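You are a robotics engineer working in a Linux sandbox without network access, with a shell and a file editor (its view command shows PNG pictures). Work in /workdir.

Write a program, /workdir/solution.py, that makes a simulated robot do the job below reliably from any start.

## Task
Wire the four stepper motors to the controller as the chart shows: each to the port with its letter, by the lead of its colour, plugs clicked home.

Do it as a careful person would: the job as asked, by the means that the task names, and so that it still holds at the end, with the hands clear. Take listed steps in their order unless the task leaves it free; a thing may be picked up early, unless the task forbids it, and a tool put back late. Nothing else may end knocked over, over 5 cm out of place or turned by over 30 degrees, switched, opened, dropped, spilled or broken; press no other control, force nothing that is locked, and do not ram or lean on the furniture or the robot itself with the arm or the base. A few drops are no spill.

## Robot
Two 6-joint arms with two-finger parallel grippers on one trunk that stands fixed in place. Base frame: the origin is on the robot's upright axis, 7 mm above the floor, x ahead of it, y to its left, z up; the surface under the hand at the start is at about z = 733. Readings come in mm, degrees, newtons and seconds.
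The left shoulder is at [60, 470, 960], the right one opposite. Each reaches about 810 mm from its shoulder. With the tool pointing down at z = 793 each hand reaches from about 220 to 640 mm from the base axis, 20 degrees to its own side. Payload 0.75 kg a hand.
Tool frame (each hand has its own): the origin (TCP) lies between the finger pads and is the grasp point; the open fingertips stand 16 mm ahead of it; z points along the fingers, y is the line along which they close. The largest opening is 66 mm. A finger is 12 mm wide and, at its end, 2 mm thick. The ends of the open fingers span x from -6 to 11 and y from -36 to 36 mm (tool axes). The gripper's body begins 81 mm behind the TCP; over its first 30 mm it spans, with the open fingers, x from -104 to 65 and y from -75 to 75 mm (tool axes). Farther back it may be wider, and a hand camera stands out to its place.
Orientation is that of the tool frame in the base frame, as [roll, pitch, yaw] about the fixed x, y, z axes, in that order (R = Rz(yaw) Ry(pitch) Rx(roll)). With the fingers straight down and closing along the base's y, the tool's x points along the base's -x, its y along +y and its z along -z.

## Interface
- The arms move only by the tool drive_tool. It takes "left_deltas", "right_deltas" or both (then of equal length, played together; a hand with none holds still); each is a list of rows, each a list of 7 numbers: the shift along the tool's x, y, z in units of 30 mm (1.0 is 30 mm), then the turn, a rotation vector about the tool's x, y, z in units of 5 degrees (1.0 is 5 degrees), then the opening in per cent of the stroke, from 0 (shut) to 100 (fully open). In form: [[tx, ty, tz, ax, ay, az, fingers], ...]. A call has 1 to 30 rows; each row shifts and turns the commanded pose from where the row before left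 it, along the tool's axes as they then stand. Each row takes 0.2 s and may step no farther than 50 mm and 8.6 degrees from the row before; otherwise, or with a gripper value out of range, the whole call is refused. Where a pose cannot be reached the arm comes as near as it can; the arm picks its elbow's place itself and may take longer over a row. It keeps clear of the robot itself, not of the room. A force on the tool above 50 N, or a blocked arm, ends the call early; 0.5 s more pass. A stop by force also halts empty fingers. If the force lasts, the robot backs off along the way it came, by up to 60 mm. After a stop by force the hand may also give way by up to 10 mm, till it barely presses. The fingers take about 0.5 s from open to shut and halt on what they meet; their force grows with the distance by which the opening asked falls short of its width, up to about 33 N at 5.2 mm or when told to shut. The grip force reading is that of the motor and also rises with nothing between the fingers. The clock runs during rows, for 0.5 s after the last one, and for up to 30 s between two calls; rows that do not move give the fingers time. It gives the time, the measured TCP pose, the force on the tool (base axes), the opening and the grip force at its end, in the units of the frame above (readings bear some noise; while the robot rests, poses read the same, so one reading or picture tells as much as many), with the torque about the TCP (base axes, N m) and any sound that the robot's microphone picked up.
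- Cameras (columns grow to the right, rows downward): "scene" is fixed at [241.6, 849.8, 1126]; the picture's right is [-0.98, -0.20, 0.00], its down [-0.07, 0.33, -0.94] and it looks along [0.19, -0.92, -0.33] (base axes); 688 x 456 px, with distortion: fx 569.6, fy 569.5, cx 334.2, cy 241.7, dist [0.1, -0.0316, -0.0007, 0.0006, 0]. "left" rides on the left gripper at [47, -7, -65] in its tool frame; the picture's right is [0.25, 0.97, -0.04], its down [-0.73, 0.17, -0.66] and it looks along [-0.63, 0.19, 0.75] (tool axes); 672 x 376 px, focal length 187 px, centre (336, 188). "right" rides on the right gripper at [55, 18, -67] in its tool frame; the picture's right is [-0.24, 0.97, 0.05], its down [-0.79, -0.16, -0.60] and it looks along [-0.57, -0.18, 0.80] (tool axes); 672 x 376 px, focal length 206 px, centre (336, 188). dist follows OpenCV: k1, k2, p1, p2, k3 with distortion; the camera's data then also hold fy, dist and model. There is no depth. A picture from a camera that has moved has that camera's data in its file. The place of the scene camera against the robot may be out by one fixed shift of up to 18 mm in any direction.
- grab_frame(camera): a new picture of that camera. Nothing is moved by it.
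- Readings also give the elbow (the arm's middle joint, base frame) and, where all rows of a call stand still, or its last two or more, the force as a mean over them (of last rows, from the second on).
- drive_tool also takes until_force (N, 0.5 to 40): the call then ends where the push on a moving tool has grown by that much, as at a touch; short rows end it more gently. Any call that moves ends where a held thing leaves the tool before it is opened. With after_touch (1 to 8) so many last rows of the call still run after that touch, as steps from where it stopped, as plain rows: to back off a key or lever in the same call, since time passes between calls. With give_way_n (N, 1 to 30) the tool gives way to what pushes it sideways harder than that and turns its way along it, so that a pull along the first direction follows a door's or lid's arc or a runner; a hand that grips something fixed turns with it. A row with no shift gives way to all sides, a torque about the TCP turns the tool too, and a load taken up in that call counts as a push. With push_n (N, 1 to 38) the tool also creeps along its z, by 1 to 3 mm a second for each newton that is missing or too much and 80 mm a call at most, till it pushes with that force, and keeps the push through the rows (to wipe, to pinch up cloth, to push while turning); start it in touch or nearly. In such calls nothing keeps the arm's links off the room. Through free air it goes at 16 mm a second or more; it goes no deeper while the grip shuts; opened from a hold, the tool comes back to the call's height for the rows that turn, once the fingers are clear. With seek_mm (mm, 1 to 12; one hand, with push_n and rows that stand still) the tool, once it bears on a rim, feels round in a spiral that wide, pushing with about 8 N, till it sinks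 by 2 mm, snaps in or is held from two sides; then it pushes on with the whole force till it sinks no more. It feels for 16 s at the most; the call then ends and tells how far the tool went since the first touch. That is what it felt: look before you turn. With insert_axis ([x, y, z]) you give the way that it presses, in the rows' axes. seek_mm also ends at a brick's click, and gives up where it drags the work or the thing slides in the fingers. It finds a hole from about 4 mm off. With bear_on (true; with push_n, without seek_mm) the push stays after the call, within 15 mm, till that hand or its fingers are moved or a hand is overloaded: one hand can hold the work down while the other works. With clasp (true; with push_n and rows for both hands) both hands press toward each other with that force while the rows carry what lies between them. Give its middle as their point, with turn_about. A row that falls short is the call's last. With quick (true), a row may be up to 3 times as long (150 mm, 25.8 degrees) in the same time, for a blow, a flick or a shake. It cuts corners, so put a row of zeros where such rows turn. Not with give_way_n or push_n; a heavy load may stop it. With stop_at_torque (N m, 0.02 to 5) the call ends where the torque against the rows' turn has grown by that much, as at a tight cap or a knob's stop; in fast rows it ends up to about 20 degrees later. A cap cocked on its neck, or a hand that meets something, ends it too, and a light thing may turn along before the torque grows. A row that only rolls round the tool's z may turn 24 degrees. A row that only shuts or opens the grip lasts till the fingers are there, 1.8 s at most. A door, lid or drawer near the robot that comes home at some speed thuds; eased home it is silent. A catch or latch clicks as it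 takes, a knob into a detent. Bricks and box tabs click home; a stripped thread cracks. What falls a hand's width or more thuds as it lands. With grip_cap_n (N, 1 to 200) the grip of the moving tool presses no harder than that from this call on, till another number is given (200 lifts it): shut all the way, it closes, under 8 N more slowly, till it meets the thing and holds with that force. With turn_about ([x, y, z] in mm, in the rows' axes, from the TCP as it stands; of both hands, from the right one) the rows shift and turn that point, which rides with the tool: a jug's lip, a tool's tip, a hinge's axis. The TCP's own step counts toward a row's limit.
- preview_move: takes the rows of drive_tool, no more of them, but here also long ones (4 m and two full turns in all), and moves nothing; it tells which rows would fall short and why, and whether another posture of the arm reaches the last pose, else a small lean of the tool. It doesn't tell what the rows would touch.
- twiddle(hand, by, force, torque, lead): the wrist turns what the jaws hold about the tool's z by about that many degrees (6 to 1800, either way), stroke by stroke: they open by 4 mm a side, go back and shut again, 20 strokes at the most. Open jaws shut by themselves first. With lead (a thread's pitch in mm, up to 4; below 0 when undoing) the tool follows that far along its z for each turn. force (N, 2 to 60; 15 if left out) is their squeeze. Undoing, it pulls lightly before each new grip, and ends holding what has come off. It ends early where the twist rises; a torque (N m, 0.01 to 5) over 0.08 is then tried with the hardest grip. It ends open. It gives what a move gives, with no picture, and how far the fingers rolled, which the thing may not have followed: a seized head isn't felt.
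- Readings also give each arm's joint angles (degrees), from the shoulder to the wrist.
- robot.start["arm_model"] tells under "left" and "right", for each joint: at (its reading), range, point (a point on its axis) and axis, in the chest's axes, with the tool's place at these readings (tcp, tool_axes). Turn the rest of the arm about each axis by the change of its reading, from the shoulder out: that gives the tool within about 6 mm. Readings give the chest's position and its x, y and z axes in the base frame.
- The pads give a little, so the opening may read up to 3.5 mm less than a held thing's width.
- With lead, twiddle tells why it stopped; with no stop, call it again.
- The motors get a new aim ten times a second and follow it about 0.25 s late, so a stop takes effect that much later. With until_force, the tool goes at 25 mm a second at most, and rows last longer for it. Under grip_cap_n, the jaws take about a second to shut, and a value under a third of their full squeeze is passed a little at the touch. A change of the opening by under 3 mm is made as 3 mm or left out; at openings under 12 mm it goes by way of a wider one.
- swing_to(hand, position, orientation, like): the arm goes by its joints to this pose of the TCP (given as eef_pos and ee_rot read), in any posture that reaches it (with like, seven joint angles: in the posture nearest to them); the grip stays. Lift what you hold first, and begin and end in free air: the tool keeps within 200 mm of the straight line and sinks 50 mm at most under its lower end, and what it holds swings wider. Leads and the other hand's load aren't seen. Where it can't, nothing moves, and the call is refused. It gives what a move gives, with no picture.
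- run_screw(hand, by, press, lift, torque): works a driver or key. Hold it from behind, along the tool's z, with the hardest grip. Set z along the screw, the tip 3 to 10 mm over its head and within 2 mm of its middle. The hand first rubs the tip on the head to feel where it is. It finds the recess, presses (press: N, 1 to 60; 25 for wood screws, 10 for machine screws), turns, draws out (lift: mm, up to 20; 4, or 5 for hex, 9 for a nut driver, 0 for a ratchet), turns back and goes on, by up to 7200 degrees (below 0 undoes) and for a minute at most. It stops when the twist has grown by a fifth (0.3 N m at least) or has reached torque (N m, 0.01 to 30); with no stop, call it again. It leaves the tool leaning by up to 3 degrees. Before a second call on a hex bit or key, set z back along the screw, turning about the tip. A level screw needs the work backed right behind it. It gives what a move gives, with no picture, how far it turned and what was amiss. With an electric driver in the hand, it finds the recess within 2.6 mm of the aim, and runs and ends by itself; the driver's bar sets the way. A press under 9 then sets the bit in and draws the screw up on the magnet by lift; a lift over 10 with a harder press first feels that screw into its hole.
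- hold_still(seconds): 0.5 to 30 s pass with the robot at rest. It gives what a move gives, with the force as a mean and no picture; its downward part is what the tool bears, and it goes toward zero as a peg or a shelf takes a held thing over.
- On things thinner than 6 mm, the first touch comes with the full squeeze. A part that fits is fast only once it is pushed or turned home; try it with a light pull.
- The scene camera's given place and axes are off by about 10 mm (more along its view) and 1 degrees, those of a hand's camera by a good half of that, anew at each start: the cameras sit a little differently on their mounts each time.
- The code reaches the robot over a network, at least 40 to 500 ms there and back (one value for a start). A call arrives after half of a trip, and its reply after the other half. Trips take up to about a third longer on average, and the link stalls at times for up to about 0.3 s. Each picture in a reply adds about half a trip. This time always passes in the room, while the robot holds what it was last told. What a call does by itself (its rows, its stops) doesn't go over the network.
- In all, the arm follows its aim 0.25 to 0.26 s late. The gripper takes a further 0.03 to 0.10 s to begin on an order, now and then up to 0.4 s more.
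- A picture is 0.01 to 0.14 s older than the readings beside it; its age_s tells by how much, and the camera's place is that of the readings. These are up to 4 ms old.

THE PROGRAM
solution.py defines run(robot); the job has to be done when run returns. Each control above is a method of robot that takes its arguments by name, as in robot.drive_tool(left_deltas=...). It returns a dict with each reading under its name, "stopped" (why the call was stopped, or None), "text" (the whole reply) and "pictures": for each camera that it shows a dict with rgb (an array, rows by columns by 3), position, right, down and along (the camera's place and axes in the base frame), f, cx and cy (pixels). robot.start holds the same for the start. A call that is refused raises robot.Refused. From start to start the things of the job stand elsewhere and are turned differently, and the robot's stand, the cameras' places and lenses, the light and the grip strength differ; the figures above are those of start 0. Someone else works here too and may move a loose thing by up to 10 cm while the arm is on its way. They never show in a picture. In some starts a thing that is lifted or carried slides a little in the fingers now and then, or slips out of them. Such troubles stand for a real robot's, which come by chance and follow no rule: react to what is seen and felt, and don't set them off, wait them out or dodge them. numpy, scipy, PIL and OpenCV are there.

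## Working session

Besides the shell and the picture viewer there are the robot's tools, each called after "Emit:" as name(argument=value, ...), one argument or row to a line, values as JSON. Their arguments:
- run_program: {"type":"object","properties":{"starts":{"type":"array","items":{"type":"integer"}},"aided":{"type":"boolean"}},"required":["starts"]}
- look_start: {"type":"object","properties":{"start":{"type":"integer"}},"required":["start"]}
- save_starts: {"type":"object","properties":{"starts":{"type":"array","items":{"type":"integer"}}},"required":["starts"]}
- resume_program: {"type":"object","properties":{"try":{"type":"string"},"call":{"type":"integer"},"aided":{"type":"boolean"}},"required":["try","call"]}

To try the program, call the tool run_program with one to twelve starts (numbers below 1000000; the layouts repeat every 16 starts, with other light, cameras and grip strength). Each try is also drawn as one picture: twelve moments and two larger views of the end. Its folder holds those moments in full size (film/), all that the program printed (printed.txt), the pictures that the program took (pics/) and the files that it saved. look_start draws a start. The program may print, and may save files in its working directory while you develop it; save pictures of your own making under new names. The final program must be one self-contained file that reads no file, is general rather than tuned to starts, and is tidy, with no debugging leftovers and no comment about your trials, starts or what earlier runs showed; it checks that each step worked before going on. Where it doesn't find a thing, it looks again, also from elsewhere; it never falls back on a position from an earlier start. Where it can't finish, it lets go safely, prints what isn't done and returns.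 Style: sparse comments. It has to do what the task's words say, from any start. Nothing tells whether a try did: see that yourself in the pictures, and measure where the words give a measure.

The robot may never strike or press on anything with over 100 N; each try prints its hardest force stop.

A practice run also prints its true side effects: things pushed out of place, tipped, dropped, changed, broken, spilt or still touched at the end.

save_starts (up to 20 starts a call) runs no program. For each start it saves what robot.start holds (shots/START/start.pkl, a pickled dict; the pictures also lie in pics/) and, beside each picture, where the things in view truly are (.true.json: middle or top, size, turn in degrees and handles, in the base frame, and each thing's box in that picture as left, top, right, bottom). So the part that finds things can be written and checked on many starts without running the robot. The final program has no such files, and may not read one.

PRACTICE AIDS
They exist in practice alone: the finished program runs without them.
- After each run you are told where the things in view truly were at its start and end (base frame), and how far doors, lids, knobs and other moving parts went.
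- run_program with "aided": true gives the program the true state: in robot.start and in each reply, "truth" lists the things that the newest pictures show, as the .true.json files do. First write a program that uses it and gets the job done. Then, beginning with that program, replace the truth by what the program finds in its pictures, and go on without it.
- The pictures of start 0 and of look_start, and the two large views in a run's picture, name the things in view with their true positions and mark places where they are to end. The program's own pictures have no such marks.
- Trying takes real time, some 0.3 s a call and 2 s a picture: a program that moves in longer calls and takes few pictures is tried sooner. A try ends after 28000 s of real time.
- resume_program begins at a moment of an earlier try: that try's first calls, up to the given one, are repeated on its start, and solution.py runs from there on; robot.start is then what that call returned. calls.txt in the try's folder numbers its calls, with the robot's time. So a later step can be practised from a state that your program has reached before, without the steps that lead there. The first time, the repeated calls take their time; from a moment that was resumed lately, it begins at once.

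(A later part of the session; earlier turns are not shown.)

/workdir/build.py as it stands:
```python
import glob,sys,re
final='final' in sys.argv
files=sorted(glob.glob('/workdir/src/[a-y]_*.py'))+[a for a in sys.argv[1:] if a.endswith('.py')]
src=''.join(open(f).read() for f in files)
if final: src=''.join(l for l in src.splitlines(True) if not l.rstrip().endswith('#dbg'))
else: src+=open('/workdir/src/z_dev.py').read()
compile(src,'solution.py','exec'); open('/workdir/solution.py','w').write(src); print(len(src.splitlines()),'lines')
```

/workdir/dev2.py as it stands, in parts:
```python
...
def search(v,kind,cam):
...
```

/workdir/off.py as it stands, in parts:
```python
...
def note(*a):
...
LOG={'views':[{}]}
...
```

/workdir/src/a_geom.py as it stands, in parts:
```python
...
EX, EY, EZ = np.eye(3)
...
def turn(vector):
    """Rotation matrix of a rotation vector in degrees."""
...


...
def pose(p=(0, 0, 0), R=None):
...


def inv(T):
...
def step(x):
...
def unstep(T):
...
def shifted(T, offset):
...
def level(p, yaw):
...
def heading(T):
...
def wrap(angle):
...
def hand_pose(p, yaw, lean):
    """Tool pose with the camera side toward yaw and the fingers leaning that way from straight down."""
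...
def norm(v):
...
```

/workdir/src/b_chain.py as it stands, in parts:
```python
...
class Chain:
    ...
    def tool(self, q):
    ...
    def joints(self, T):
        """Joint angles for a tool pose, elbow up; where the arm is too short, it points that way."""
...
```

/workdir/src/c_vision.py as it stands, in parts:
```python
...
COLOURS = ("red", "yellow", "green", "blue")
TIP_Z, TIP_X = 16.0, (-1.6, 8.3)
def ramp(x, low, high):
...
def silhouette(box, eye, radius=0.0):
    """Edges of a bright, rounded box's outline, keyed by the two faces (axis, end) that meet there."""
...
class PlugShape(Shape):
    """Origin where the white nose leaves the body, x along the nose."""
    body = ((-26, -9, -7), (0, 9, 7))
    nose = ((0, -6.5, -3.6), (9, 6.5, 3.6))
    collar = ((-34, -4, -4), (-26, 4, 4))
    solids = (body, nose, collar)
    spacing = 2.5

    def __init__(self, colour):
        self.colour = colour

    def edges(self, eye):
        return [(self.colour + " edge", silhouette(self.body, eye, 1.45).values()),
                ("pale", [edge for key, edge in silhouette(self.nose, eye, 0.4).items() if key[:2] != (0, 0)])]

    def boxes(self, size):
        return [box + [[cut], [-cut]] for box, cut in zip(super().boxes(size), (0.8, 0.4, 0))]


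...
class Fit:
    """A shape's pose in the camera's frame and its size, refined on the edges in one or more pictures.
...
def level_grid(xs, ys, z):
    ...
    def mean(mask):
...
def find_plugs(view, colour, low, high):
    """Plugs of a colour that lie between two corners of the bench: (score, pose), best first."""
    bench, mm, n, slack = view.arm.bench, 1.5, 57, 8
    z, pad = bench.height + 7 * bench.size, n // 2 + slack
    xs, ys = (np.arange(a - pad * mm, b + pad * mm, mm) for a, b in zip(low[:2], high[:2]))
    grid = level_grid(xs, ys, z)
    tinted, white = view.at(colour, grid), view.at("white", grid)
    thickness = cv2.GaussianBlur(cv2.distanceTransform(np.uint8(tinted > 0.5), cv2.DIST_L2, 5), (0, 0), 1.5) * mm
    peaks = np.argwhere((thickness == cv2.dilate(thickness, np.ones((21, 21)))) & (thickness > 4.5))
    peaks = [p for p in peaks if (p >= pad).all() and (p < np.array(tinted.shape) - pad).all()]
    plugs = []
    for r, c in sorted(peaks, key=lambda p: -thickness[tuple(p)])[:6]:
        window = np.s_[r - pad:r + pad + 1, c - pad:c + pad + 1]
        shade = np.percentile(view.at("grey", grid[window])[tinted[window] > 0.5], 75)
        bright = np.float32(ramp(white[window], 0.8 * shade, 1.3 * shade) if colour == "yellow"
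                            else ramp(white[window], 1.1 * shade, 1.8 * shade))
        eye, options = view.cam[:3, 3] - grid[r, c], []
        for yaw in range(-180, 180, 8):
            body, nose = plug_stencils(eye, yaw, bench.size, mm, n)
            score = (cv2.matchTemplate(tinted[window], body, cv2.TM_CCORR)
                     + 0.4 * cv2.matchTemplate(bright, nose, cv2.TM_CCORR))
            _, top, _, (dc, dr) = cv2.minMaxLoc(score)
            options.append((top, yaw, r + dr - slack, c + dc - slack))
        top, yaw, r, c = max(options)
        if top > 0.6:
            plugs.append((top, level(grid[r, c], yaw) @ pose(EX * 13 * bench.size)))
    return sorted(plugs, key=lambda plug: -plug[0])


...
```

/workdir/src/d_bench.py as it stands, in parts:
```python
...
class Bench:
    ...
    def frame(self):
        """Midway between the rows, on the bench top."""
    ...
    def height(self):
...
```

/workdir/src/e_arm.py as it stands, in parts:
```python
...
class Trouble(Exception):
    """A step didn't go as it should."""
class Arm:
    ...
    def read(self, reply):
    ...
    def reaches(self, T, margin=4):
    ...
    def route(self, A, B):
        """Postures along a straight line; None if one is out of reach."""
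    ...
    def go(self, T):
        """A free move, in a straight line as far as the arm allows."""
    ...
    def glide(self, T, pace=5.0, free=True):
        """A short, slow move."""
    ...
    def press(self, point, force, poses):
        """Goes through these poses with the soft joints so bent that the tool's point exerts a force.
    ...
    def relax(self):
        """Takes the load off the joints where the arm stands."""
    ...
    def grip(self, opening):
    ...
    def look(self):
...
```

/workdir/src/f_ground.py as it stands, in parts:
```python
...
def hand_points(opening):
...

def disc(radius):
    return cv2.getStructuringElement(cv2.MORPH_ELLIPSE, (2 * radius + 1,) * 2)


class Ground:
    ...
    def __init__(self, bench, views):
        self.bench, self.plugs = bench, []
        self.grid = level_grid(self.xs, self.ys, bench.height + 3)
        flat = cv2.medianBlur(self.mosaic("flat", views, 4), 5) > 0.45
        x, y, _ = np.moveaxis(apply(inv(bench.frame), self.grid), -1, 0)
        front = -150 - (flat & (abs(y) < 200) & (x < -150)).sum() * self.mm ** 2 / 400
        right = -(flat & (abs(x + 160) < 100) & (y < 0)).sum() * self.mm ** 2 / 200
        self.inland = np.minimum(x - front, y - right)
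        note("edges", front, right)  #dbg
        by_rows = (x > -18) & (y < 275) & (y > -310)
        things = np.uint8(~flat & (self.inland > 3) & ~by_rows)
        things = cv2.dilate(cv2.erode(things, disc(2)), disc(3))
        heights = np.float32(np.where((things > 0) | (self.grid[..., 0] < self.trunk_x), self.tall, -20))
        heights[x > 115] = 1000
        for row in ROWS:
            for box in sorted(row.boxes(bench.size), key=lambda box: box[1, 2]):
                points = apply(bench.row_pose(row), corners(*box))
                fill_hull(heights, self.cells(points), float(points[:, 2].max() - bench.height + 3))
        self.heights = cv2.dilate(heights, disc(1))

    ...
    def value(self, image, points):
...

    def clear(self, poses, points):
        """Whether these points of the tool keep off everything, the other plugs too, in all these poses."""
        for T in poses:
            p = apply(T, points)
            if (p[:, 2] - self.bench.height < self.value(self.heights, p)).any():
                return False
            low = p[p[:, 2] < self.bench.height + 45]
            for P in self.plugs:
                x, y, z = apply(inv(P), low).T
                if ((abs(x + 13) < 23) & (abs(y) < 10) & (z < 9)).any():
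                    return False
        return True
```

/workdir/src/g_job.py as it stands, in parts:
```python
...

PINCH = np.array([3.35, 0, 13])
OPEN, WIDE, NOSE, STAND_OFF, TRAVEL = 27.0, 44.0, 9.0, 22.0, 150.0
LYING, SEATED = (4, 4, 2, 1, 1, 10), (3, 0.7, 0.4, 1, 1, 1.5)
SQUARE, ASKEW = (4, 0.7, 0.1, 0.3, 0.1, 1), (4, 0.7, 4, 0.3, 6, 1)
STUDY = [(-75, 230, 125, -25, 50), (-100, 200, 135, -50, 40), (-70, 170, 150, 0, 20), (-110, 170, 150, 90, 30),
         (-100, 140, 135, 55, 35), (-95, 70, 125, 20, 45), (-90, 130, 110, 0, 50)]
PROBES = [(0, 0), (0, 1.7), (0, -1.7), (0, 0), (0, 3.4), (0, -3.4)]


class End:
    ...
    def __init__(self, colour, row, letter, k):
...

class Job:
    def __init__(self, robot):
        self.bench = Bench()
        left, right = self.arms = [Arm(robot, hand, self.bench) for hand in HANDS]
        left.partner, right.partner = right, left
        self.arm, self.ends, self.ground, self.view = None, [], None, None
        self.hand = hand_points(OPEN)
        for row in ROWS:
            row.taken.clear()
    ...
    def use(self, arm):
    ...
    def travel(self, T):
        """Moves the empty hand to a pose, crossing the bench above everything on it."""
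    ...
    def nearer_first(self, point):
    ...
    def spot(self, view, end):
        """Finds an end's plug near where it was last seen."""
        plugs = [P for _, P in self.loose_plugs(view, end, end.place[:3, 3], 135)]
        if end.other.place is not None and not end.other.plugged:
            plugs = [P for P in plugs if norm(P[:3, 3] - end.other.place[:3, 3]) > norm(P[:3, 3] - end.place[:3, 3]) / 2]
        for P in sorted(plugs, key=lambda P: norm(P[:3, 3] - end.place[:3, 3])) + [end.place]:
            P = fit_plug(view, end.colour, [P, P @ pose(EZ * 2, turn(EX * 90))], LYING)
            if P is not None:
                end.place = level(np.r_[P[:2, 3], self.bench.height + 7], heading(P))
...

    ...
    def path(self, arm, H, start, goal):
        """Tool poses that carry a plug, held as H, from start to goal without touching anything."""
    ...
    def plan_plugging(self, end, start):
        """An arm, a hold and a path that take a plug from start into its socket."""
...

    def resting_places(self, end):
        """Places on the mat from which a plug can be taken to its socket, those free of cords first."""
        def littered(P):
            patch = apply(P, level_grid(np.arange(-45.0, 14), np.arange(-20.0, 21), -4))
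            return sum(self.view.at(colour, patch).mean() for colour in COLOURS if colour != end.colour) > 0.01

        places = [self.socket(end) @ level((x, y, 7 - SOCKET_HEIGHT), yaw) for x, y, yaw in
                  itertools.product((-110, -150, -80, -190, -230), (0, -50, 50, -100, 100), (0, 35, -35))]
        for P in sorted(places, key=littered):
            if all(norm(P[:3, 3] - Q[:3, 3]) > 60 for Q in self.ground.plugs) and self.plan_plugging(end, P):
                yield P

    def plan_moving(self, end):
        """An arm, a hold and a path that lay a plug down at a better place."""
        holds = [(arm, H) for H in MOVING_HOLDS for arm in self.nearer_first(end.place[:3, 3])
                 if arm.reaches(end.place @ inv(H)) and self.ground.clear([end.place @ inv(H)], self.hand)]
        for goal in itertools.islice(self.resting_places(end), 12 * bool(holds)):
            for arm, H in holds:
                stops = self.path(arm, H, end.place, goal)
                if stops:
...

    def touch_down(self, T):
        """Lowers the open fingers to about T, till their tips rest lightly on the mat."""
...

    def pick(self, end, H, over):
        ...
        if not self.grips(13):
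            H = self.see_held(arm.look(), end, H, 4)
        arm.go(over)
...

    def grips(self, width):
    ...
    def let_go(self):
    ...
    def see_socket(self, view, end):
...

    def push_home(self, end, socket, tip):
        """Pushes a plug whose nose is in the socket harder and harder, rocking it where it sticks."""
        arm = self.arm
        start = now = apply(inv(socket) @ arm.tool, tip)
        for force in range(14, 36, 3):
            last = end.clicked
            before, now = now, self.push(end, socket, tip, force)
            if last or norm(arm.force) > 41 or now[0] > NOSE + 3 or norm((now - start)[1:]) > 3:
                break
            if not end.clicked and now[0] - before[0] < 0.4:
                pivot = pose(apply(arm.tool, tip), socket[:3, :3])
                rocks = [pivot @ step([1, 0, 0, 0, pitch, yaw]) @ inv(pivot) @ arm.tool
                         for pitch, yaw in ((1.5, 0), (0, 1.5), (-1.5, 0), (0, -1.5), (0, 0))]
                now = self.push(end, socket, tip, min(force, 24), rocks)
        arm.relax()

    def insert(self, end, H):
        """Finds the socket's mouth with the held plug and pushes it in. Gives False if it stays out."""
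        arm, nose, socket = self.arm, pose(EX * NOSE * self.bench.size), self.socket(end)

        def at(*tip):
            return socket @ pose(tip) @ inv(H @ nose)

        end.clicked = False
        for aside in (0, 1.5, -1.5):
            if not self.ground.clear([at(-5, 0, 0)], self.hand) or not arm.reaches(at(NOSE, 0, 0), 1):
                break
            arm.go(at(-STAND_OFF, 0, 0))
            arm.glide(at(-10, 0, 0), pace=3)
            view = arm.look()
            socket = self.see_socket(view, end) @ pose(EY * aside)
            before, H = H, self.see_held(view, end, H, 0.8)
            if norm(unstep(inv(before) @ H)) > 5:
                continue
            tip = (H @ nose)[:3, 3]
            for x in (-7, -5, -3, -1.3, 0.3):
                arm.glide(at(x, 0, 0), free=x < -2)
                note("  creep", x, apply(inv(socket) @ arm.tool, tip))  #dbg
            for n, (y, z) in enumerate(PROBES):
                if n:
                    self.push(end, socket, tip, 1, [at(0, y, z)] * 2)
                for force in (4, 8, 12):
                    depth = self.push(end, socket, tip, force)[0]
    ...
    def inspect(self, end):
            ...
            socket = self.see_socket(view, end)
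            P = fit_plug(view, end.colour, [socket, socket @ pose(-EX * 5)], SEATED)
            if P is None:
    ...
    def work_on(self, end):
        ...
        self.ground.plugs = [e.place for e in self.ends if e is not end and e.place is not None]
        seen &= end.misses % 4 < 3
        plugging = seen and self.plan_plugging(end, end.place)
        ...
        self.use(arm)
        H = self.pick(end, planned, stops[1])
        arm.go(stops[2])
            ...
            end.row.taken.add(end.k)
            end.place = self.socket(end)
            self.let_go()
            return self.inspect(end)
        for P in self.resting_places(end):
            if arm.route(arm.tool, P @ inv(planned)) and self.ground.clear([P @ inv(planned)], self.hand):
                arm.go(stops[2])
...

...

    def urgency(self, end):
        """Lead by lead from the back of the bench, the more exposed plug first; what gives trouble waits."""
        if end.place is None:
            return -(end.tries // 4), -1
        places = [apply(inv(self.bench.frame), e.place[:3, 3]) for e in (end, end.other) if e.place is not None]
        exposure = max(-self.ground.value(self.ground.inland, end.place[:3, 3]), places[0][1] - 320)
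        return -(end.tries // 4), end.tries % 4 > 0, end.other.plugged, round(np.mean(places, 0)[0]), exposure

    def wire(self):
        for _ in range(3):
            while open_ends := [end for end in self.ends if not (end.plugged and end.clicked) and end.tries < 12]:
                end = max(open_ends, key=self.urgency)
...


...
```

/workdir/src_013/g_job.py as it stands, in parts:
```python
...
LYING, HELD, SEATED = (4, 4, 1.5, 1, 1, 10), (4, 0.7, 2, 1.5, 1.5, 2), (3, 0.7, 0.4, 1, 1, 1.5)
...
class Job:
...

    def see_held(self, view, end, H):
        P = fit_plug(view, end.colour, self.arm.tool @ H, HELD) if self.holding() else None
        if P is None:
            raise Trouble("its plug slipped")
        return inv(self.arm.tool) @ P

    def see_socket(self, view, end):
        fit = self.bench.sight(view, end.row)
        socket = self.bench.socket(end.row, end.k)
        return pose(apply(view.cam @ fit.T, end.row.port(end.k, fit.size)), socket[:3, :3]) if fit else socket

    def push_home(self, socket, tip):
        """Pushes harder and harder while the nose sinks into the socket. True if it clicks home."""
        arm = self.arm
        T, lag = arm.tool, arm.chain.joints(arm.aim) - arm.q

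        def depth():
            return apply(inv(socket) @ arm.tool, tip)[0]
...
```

```bash
cd /workdir && cp -r src src_016 && cat > /tmp/p.py <<'E'
import re
def sub(f,a,b):
    s=open(f).read(); assert s.count(a)==1,(f,a,s.count(a)); open(f,'w').write(s.replace(a,b))
def func(f,name,new,indent='    '):
    s=open(f).read(); m=re.search(r'^%sdef %s\(.*?(?=^\n?%s(def |# ----|@)|^\n*\S|\Z)'%(indent,name,indent),s,re.S|re.M) if indent else re.search(r'^def %s\(.*?(?=^\n\n\S|\Z)'%name,s,re.S|re.M)
    assert m,name; open(f,'w').write(s[:m.start()]+new.strip('\n')+'\n'*bool(new.strip())+s[m.end():])
E
cp /tmp/p.py edit.py; cat > /tmp/e.py <<'E'
import sys; sys.path.insert(0,'/workdir')
from edit import *
V='src/c_vision.py'; G='src/f_ground.py'; J='src/g_job.py'
sub(V,'body = ((-26, -9, -7), (0, 9, 7))','body = ((-26, -8.7, -6.6), (0, 8.7, 6.6))')
sub(V,'''    def __init__(self, colour):
        self.colour = colour

    def edges(self, eye):
        return [(self.colour + " edge", silhouette(self.body, eye, 1.45).values()),
                ("pale", [edge for key, edge in silhouette(self.nose, eye, 0.4).items() if key[:2] != (0, 0)])]
''','''    def __init__(self, colour, seated):
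        self.colour, self.seated = colour, seated

    def edges(self, eye):
        nose = [edge for key, edge in silhouette(self.nose, eye, 0.4).items() if key[:2] != (0, 0) and not self.seated]
        return [(self.colour + " edge", silhouette(self.body, eye, 1.45).values()), ("pale", nose)]
''')
sub(V,'''        shade = np.percentile(view.at("grey", grid[window])[tinted[window] > 0.5], 75)
        bright = np.float32(ramp(white[window], 0.8 * shade, 1.3 * shade) if colour == "yellow"
                            else ramp(white[window], 1.1 * shade, 1.8 * shade))
''','''        grey = view.at("grey", grid[window])
        shade = np.percentile(grey[tinted[window] > 0.5], 75) * (0.72 if colour == "yellow" else 1)
        bright = np.float32(ramp(white[window], 1.1 * shade, 1.8 * shade) - 0.5 * ramp(grey, 0.8 * shade, 0.5 * shade))
''')
func(V,'fit_plug','''
def fit_plug(view, colour, guesses, spread, seated=False):
    """A plug's pose in the room, refined from the best of these guesses; None if it isn't there."""
    size, shape, fits = view.arm.bench.size, PlugShape(colour, seated), []
    for guess in guesses:
        fit = Fit([(view, shape)], inv(view.cam) @ guess, size, [*spread, 1e-4], (6, 4, 3, 2, 1.5))
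        core = apply(view.cam @ fit.T, level_grid(np.arange(-22.0, -3), np.arange(-5.0, 6), 0) * size)
        area = max(view.at("clear", core).sum(), core[..., 0].size / 2)
        filled = sum(view.at(c, core).sum() / area * (1 if c == colour else -1) for c in COLOURS)
        note("  plug", fit.count, fit.share, filled, unstep(inv(guess) @ view.cam @ fit.T))  #dbg
        if filled > 0.5 and (seated or fit.share > 0.55) or filled > -0.1 and fit.share > 0.85 and fit.count > 20:
            fits.append(fit)
    best = max(fits, key=lambda fit: fit.share + 0.15 * (fit is fits[0]), default=None)
    LOG["views"][-1].setdefault("plugs", []).append((colour, guesses[0], spread, view.cam @ (best or fit).T, view.arm.bench.x.copy()))  #dbg
    return best and view.cam @ best.T
''','')
sub(G,'self.tall, -20))','self.tall, -2))')
func(G,'clear','''
    def clear(self, poses, points):
        """Whether these points of the tool keep off everything, the other plugs too, in all these poses."""
        return not any((p[:, 2] - self.bench.height < self.value(self.heights, p)).any() or touches(p, self.plugs)
                       for p in (apply(T, points) for T in poses))
''')
sub(G,'def disc(radius):','''def touches(points, plugs):
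    low = points[points[:, 2] < max((P[2, 3] for P in plugs), default=0) + 6]
    return any((abs(apply(inv(P), low) + [13, 0, 3]) < [19, 7.5, 9]).all(1).any() for P in plugs)


def disc(radius):''')
sub(J,'''LYING, SEATED = (4, 4, 2, 1, 1, 10), (3, 0.7, 0.4, 1, 1, 1.5)
SQUARE, ASKEW = (4, 0.7, 0.1, 0.3, 0.1, 1), (4, 0.7, 4, 0.3, 6, 1)
''','''LYING, HELD, SEATED = (4, 4, 2, 2, 3, 10), (4, 0.7, 4, 0.3, 6, 1), (3, 0.7, 0.4, 1, 1, 2)
''')
sub(J,'PROBES = [(0, 0), (0, 1.7), (0, -1.7), (0, 0), (0, 3.4), (0, -3.4)]\n','')
sub(J,'PINCH = np.array([3.35, 0, 13])','PINCH, TIPS = np.array([3.35, 0, 13]), [(-3.6, 0, TIP_Z), (8.3, 0, TIP_Z)]')
func(J,'hold','''
def standing(T, height):
    """A tool pose, moved up or down till the fingertips are at this height."""
    return shifted(T, EZ * (height - apply(T, TIPS)[:, 2].min()))


def hold(lean, flip=0, back=15):
    """A plug's pose in the tool frame when pinched by its sides, the fingertips level with its underside."""
    return inv(standing(hand_pose((-back, 0, 0), flip, lean) @ pose(-PINCH), -7))
''','')
func(J,'resting_places','''
    def resting_places(self, end):
        """Free places on the mat from which a plug can be taken to its socket, even if its cord turns it a little."""
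        start, socket, anchor = end.place, self.socket(end), self.socket(end.other)

        def effort(P):
            patch = apply(P, level_grid(np.arange(-45.0, 14, 2), np.arange(-20.0, 21, 2), -4))
            return (apart(P, start) + apart(P, socket) / 2 + abs(wrap(heading(P) - heading(start)))
                    + 150 * littered(self.view, end, patch))

        places = [self.bench.frame @ level((x, y, 7), yaw) for x, y, yaw in
                  itertools.product(range(-225, -80, 35), range(-270, 230, 45), range(-120, 121, 30))]
        places = [P for P in places if apart(P, start) > 25 and apart(P, anchor) < 440
                  and all(apart(P, Q) > 65 for Q in self.ground.plugs)]
        for play in (20, 0):
            for P in sorted(places, key=effort):
                if all(self.plan_plugging(end, P @ level((0, 0, 0), yaw)) for yaw in {play, -play}):
                    yield P
''')
sub(J,'class Job:','''def apart(A, B):
    return norm(A[:3, 3] - B[:3, 3])


def littered(view, end, patch):
    """Whether another lead shows on a grid of points."""
    return sum(view.at(colour, patch).mean() for colour in COLOURS if colour != end.colour) > 0.02


class Job:''')
func(J,'touch_down','''
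    def lower(self, T, clearance=0):
        """Lowers the open fingers at T till their tips rest lightly on the mat, or just clear it."""
        arm, T = self.arm, standing(T, self.bench.height)
        for up in (19, 17, 16):
            arm.glide(shifted(T, EZ * up))
            if norm(arm.tool[:2, 3] - T[:2, 3]) < 1.5:
                break
        for up in (10, clearance or 5):
            arm.glide(shifted(T, EZ * up), free=False)
        for down in () if clearance else (1, 3, 5):
            arm.glide(shifted(T, -EZ * down), free=False)
            note("  down", down, arm.tool[:3, 3] - T[:3, 3], arm.force)  #dbg
            if arm.tool[2, 3] - T[2, 3] + down > 2:
                break

    def pinch(self, P, T, clearance):
        """Shuts the fingers on a plug that lies at P. Gives its pose in the tool frame."""
        self.lower(T, clearance)
        H = inv(T) @ P
        H = H @ step(unstep(inv(self.arm.tool @ H) @ P) * [1, 0, 1, 0, 1, 0])
        self.arm.grip(0)
        note("width", self.arm.width / self.bench.size, "clearance", clearance)  #dbg
        if not (self.grips(13) or self.grips(17)) or clearance and self.arm.width > 17.6 * self.bench.size:
            raise Trouble("the fingers didn't get its plug alone")
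        return H
''')
func(J,'pick','''
    def pick(self, end, planned, over, plugging):
        """Pinches an end's plug and lifts it. Gives its pose in the tool frame."""
        arm, expected = self.arm, end.place
        arm.opening = WIDE
        self.travel(over)
        clearance = 0
        for first in (True, False):
            view = arm.look()
            if not self.spot(view, end):
                raise Trouble("its plug has gone")
            if apart(expected, end.place) > 12 or abs(heading(inv(expected) @ end.place)) > 20:
                raise Trouble("its plug has moved")
            flanks = apply(end.place, level_grid(np.arange(-25.0, -5), np.arange(-15.0, 16), -5))
            clearance = 5.5 if littered(view, end, flanks) else clearance
            if first:
                arm.opening = OPEN
                arm.glide(shifted(end.place @ inv(planned), EZ * 25), pace=8)
        H = self.pinch(end.place, end.place @ inv(planned), clearance)
        if plugging and self.grips(17):
            H = self.see_held(arm.look(), end, H)
            P = arm.tool @ H
            T = standing(P @ inv(planned), self.bench.height)
            if abs(unstep(inv(planned) @ H)[4]) > 8 and arm.reaches(T, 2) and self.ground.clear([T], self.hand):
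                note("REGRASP")  #dbg
                arm.grip(OPEN)
                H = self.pinch(P, T, clearance)
                H = self.see_held(arm.look(), end, H)
        arm.go(over @ planned @ inv(H) if arm.reaches(over @ planned @ inv(H)) else over)
        return H
''')
func(J,'see_held','''
    def see_held(self, view, end, H):
        """The held plug's pose in the tool frame; small changes in height and pitch are hard to see and count less."""
        if not self.grips(17):
            raise Trouble("its plug isn't between the fingers")
        P, nose = self.arm.tool @ H, pose(EX * NOSE)
        guesses = [P @ step([x - 15, 0, 0, 0, pitch, 0]) @ pose(EX * 15)
                   for x, pitch in ((0, 0), (0, 14), (0, -14), (0, 28), (0, -28), (-6, 0), (6, 0))]
        seen = fit_plug(view, end.colour, guesses, HELD)
        if seen is None:
            raise Trouble("its plug has slipped in the fingers")
        change = unstep(inv(P @ nose) @ seen @ nose)
        note("held", change)  #dbg
        if abs(change[4]) < 5:
            change[[0, 2, 4]] *= (0.5, 0.5, 0.2) if abs(change[2]) < 2.5 else (1, 1, 0.2)
        return H @ nose @ step(change) @ inv(nose)
''')
func(J,'drag','''
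    def cord_holds(self, end):
        """Middles and headings of straight bits of an end's cord, those near the plug and lying alone first."""
        plug, holds = apply(end.place, -13 * EX), []
        grid = level_grid(*(np.arange(c - 220, c + 220, 1.5) for c in plug[:2]), self.bench.height + 2)
        cord = grid[self.view.at(end.colour, grid) > 0.3]
        for distance in range(42, 200, 10):
            piece = cord[abs(norm(cord - plug) - distance) < 9]
            if len(piece) > 12:
                centre = piece.mean(0)
                _, spread, axes = np.linalg.svd((piece - centre) / np.sqrt(len(piece)), full_matrices=False)
                if spread[1] < 2.2 and spread[0] < 9:
                    near = littered(self.view, end, centre + level_grid(*[np.arange(-12.0, 13)] * 2, 0))
                    holds.append((distance + 80 * near, centre, np.degrees(np.arctan2(axes[0, 1], axes[0, 0]))))
        return [hold[1:] for hold in sorted(holds, key=lambda hold: hold[0])]

    def drag(self, end):
        """Draws a plug out of a tight spot by its cord."""
        bench, hand = self.bench, hand_points(18)

        def drawback(pull, centre):
            P, ahead = shifted(end.place, 0.85 * pull), end.place[:3, 3] - centre
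            p = apply(inv(bench.frame), P[:3, 3])[:2]
            return (norm(pull) + 70 * pull @ ahead / norm(pull) / norm(ahead) + 3 * norm(p - np.clip(p, -230, (-100, 230)))
                    + 3 * sum(max(70 - apart(P, Q), 0) for Q in self.ground.plugs)
                    + 150 * (not self.ground.clear([P @ inv(hold(30))], self.hand)))

        pulls = [turn(EZ * yaw)[:, 0] * length for length in (60, 90, 120) for yaw in range(0, 360, 30)]
        for centre, yaw in self.cord_holds(end):
            best = sorted(pulls, key=lambda pull: drawback(pull, centre))[:4]
            for pull, arm, flip, lean in itertools.product(best, self.nearer_first(centre), (0, 180), (0, 25)):
                A = standing(hand_pose(centre, yaw + flip, lean) @ pose(-PINCH), bench.height)
                stops = [shifted(A, EZ * TRAVEL), shifted(A, EZ * 18), shifted(A, EZ * 18 + pull)]
                if not (arm.reaches(A) and self.ground.clear([A], hand)):
                    continue
                legs = [arm.route(a, b) for a, b in zip(stops, stops[1:])]
                if all(legs) and self.ground.clear(map(arm.true_tool, legs[1]), hand):
                    note("drag", norm(centre - end.place[:3, 3]), centre, centre + pull, arm.hand)  #dbg
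                    self.use(arm)
                    arm.opening = 18
                    self.travel(shifted(A, EZ * 30))
                    self.lower(A)
                    arm.grip(0)
                    note("cord width", arm.width)  #dbg
                    if arm.width > 4.5:
                        raise Trouble("the fingers didn't get its cord alone")
                    arm.go(stops[1])
                    arm.glide(stops[2], pace=10)
                    arm.glide(shifted(stops[2], -EZ * 12))
                    end.place = shifted(end.place, 0.85 * pull)
                    return self.let_go()
        raise Trouble("its plug is out of the hand's reach")
''')
func(J,'push','''
    def push(self, end, socket, tip, force, rock=0.0):
        """Pushes the held plug at a socket, rocking it by some degrees. Gives the tip's place in the socket."""
        arm, pivot = self.arm, pose(apply(self.arm.tool, tip), socket[:3, :3])
        moves = [(0.7, 0, 0, 0, rock * pitch, rock * yaw) for pitch, yaw in ((1, 0), (0, 1), (-1, 0), (0, -1), (0, 0)) if rock]
        poses = [pivot @ step(move) @ inv(pivot) @ arm.tool for move in (*moves, (1.7, 0, 0, 0, 0, 0))]
        text = arm.press(tip, socket[:3, 0] * force, poses)
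        end.clicked |= "snap" in text or "click" in text
        note("  push", force, rock, apply(inv(socket) @ arm.tool, tip), arm.force, arm.chain.joints(arm.aim) - arm.q)  #dbg
        return apply(inv(socket) @ arm.tool, tip)
''')
func(J,'push_home','''
    def push_home(self, end, socket, tip):
        """Pushes a plug whose nose is in the socket harder and harder, till it clicks."""
        arm, force = self.arm, 14
        start = apply(inv(socket) @ arm.tool, tip)
        for n in range(11):
            last = end.clicked
            now = self.push(end, socket, tip, force, 0 if last else 1.5 + n / 8)
            if last or now[0] > NOSE + 4 or norm((now - start)[1:]) > 4:
                break
            force += np.clip((44 - norm(arm.force)) / 2, -2, 3) * (force < 32)
        arm.relax()

    def feel_for_mouth(self, end, socket, nose):
        """Brings the plug's tip up to the socket, each time where the mouth is likeliest, till it sinks in."""
        arm, tip, aim = self.arm, nose[:3, 3], (0, 0)
        face = level_grid(*[np.arange(-6, 6.1, 0.25)] * 2, 0)[..., :2]
        untried = np.ones(face.shape[:2])
        for n in range(5):
            track = []
            for x in (-7, -5, -3, -1.4, 0, 1.3):
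                arm.glide(socket @ pose((x, *aim)) @ inv(nose), free=x < -2)
                track.append(apply(inv(socket) @ arm.tool, tip))
                note("  creep", x, track[-1])  #dbg
            light, _, firm = (self.push(end, socket, tip, force, rock) for force, rock in ((4, 0), (8, 1), (12, 0)))
            note("PROBE", n, np.array(aim), light, firm)  #dbg
            if firm[0] > min(max(light[0] + 1.5, 2), 4.5):
                return True
            for p in (*track, light, firm):
                untried[(norm(face - p[1:]) < 1.2) & (p[0] > light[0] - 0.7)] = 0.1
            # A tip that is lower than it looked is also farther ahead, and meets the face early.
            likely = np.exp(-0.5 * norm((face - (0, 1.6 * (0.4 - light[0]))) / (1.0, 1.6)) ** 2)
            aim = face.reshape(-1, 2)[cv2.blur(untried * likely, (9, 9)).argmax()]
            arm.relax()
            arm.press(tip, -socket[:3, 0], [shifted(arm.tool, -socket[:3, 0] * x) for x in (2, 5)])
            arm.glide(socket @ pose((-11, *aim)) @ inv(nose), free=False)
        return False
''')
func(J,'insert','''
    def insert(self, end, H):
        """Lines the held plug up with its socket and pushes it in. Gives False if it stays out."""
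        arm, nose, socket = self.arm, pose(EX * NOSE * self.bench.size), self.socket(end)

        def at(x):
            return socket @ pose(EX * x) @ inv(H @ nose)

        end.clicked = False
        for _ in range(3):
            if not self.ground.clear([at(-5)], self.hand) or not arm.reaches(at(NOSE), 1):
                break
            arm.go(at(-STAND_OFF))
            arm.glide(at(-11), pace=3)
            view = arm.look()
            socket, before, H = self.see_socket(view, end), H, self.see_held(view, end, H)
            if norm(unstep(inv(before) @ H)) < 5 and self.feel_for_mouth(end, socket, H @ nose):
                self.push_home(end, socket, (H @ nose)[:3, 3])
                depth = (inv(socket) @ arm.tool @ H @ nose)[0, 3]
                note("INSERT", end.clicked, depth, arm.q)  #dbg
                if end.clicked or abs(depth - NOSE) < 3.5:
                    return True
                arm.press(PINCH, -socket[:3, 0] * 3, [at(0), at(-5)])
                arm.glide(at(-STAND_OFF), free=False)
        return False
''')
sub(J,'[socket, socket @ pose(-EX * 5)], SEATED)','[socket, socket @ pose(-EX * 5)], SEATED, seated=True)')
sub(J,'seen &= end.misses % 4 < 3','seen &= end.misses % 3 < 2')
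sub(J,'self.pick(end, planned, stops[1])','self.pick(end, planned, stops[1], plugging)')
sub(J,'''        for P in self.resting_places(end):
            if arm.route''','''        end.place = self.socket(end)
        for P in self.resting_places(end):
            if arm.route''')
func(J,'urgency','''
    def urgency(self, end):
        """Lead by lead from the back of the bench, the more exposed plug first; crowded and awkward ones wait."""
        if end.place is None:
            return -(end.tries // 4), -1
        others = [e.place for e in self.ends if e is not end and e.place is not None]
        free = not touches(apply(end.place @ inv(hold(10)), self.hand), others)
        places = [apply(inv(self.bench.frame), e.place[:3, 3]) for e in (end, end.other) if e.place is not None]
        exposure = max(-self.ground.value(self.ground.inland, end.place[:3, 3]), places[0][1] - 320)
        return -(end.tries // 4), free, end.tries % 4 > 0, end.other.plugged, round(np.mean(places, 0)[0]), exposure
''')
sub(J,'end.tries < 12]','end.tries < 20]')
E
python3 /tmp/e.py && python3 build.py && python3 t14.py runs/016_start0 runs/016_start2 && time python3 t9.py | grep -v edges
```

```text
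1689 lines
206 miss 5 nofit 1 flip 0 [ 1.86  0.53 -0.01 -0.24] [1.95 2.04 1.37 1.63]
1 3.6s  | r(505,192,124) MOVE-l10/45 | r(527,-311,-76) DRAG
3 3.9s  | r(438,-159,-92) MOVE-r25/45 | g(275,-197,-116) MOVE-r25/45
4 3.6s  | r(428,238,132) MOVE-l25/45 | b(405,-162,-76) MOVE-r10/45
5 4.3s  | r(517,184,68) DRAG | r(556,-305,-108) MOVE-r40/45 | b(506,-193,-92) MOVE-r25/45
6 4.6s  | r(488,165,84) MOVE-l10/45 | r(387,-312,-140) MOVE-r25/45 | b(546,165,84) DRAG | b(415,-326,-148) MOVE-r10/45
7 4.7s  | r(456,190,108) MOVE-l25/45 | r(552,-322,-100) MOVE-r5/80
8 4.6s  | g(260,-152,-92) MOVE-r25/45 | b(489,-114,-76) MOVE-r10/45
9 4.4s  | r(502,255,100) MOVE-l10/45 | r(471,-245,-140) MOVE-r25/45
11 6.6s  | r(424,296,140) MOVE-l10/45 | r(550,-165,-92) MOVE-r10/45 | g(418,-111,-84) MOVE-r10/45 | b(404,254,156) MOVE-l10/45
14 3.2s  | r(492,-258,-116) DRAG | g(299,255,116) MOVE-l25/45 | b(334,258,92) DRAG
2642
real	0m46.439s
user	0m46.379s
sys	0m0.866s
```

```bash
cd /workdir && ls && python3 build.py && wc -l src/*.py solution.py
```

```text
X.pkl
ba0.py
base.py
build.py
dev1.py
dev2.py
dev3.py
dev4.py
dev5.py
dev6.py
dev7.py
dev8.py
edit.py
exp
fits.pkl
fits2.pkl
mont.py
off.py
pics
runs
shots
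solution.py
src
src_013
src_016
start0
t1.py
t10.py
t11.py
t12.py
t13.py
t14.py
t15.py
t16.py
t17.py
t18.py
t19.py
t2.py
t3.py
t4.py
t5.py
t6.py
t7.py
t8.py
t9.py
v
zoom.py
1689 lines
    96 src/a_geom.py
    60 src/b_chain.py
   486 src/c_vision.py
   106 src/d_bench.py
   168 src/e_arm.py
    95 src/f_ground.py
   649 src/g_job.py
    29 src/z_dev.py
  1689 solution.py
  3378 total
```

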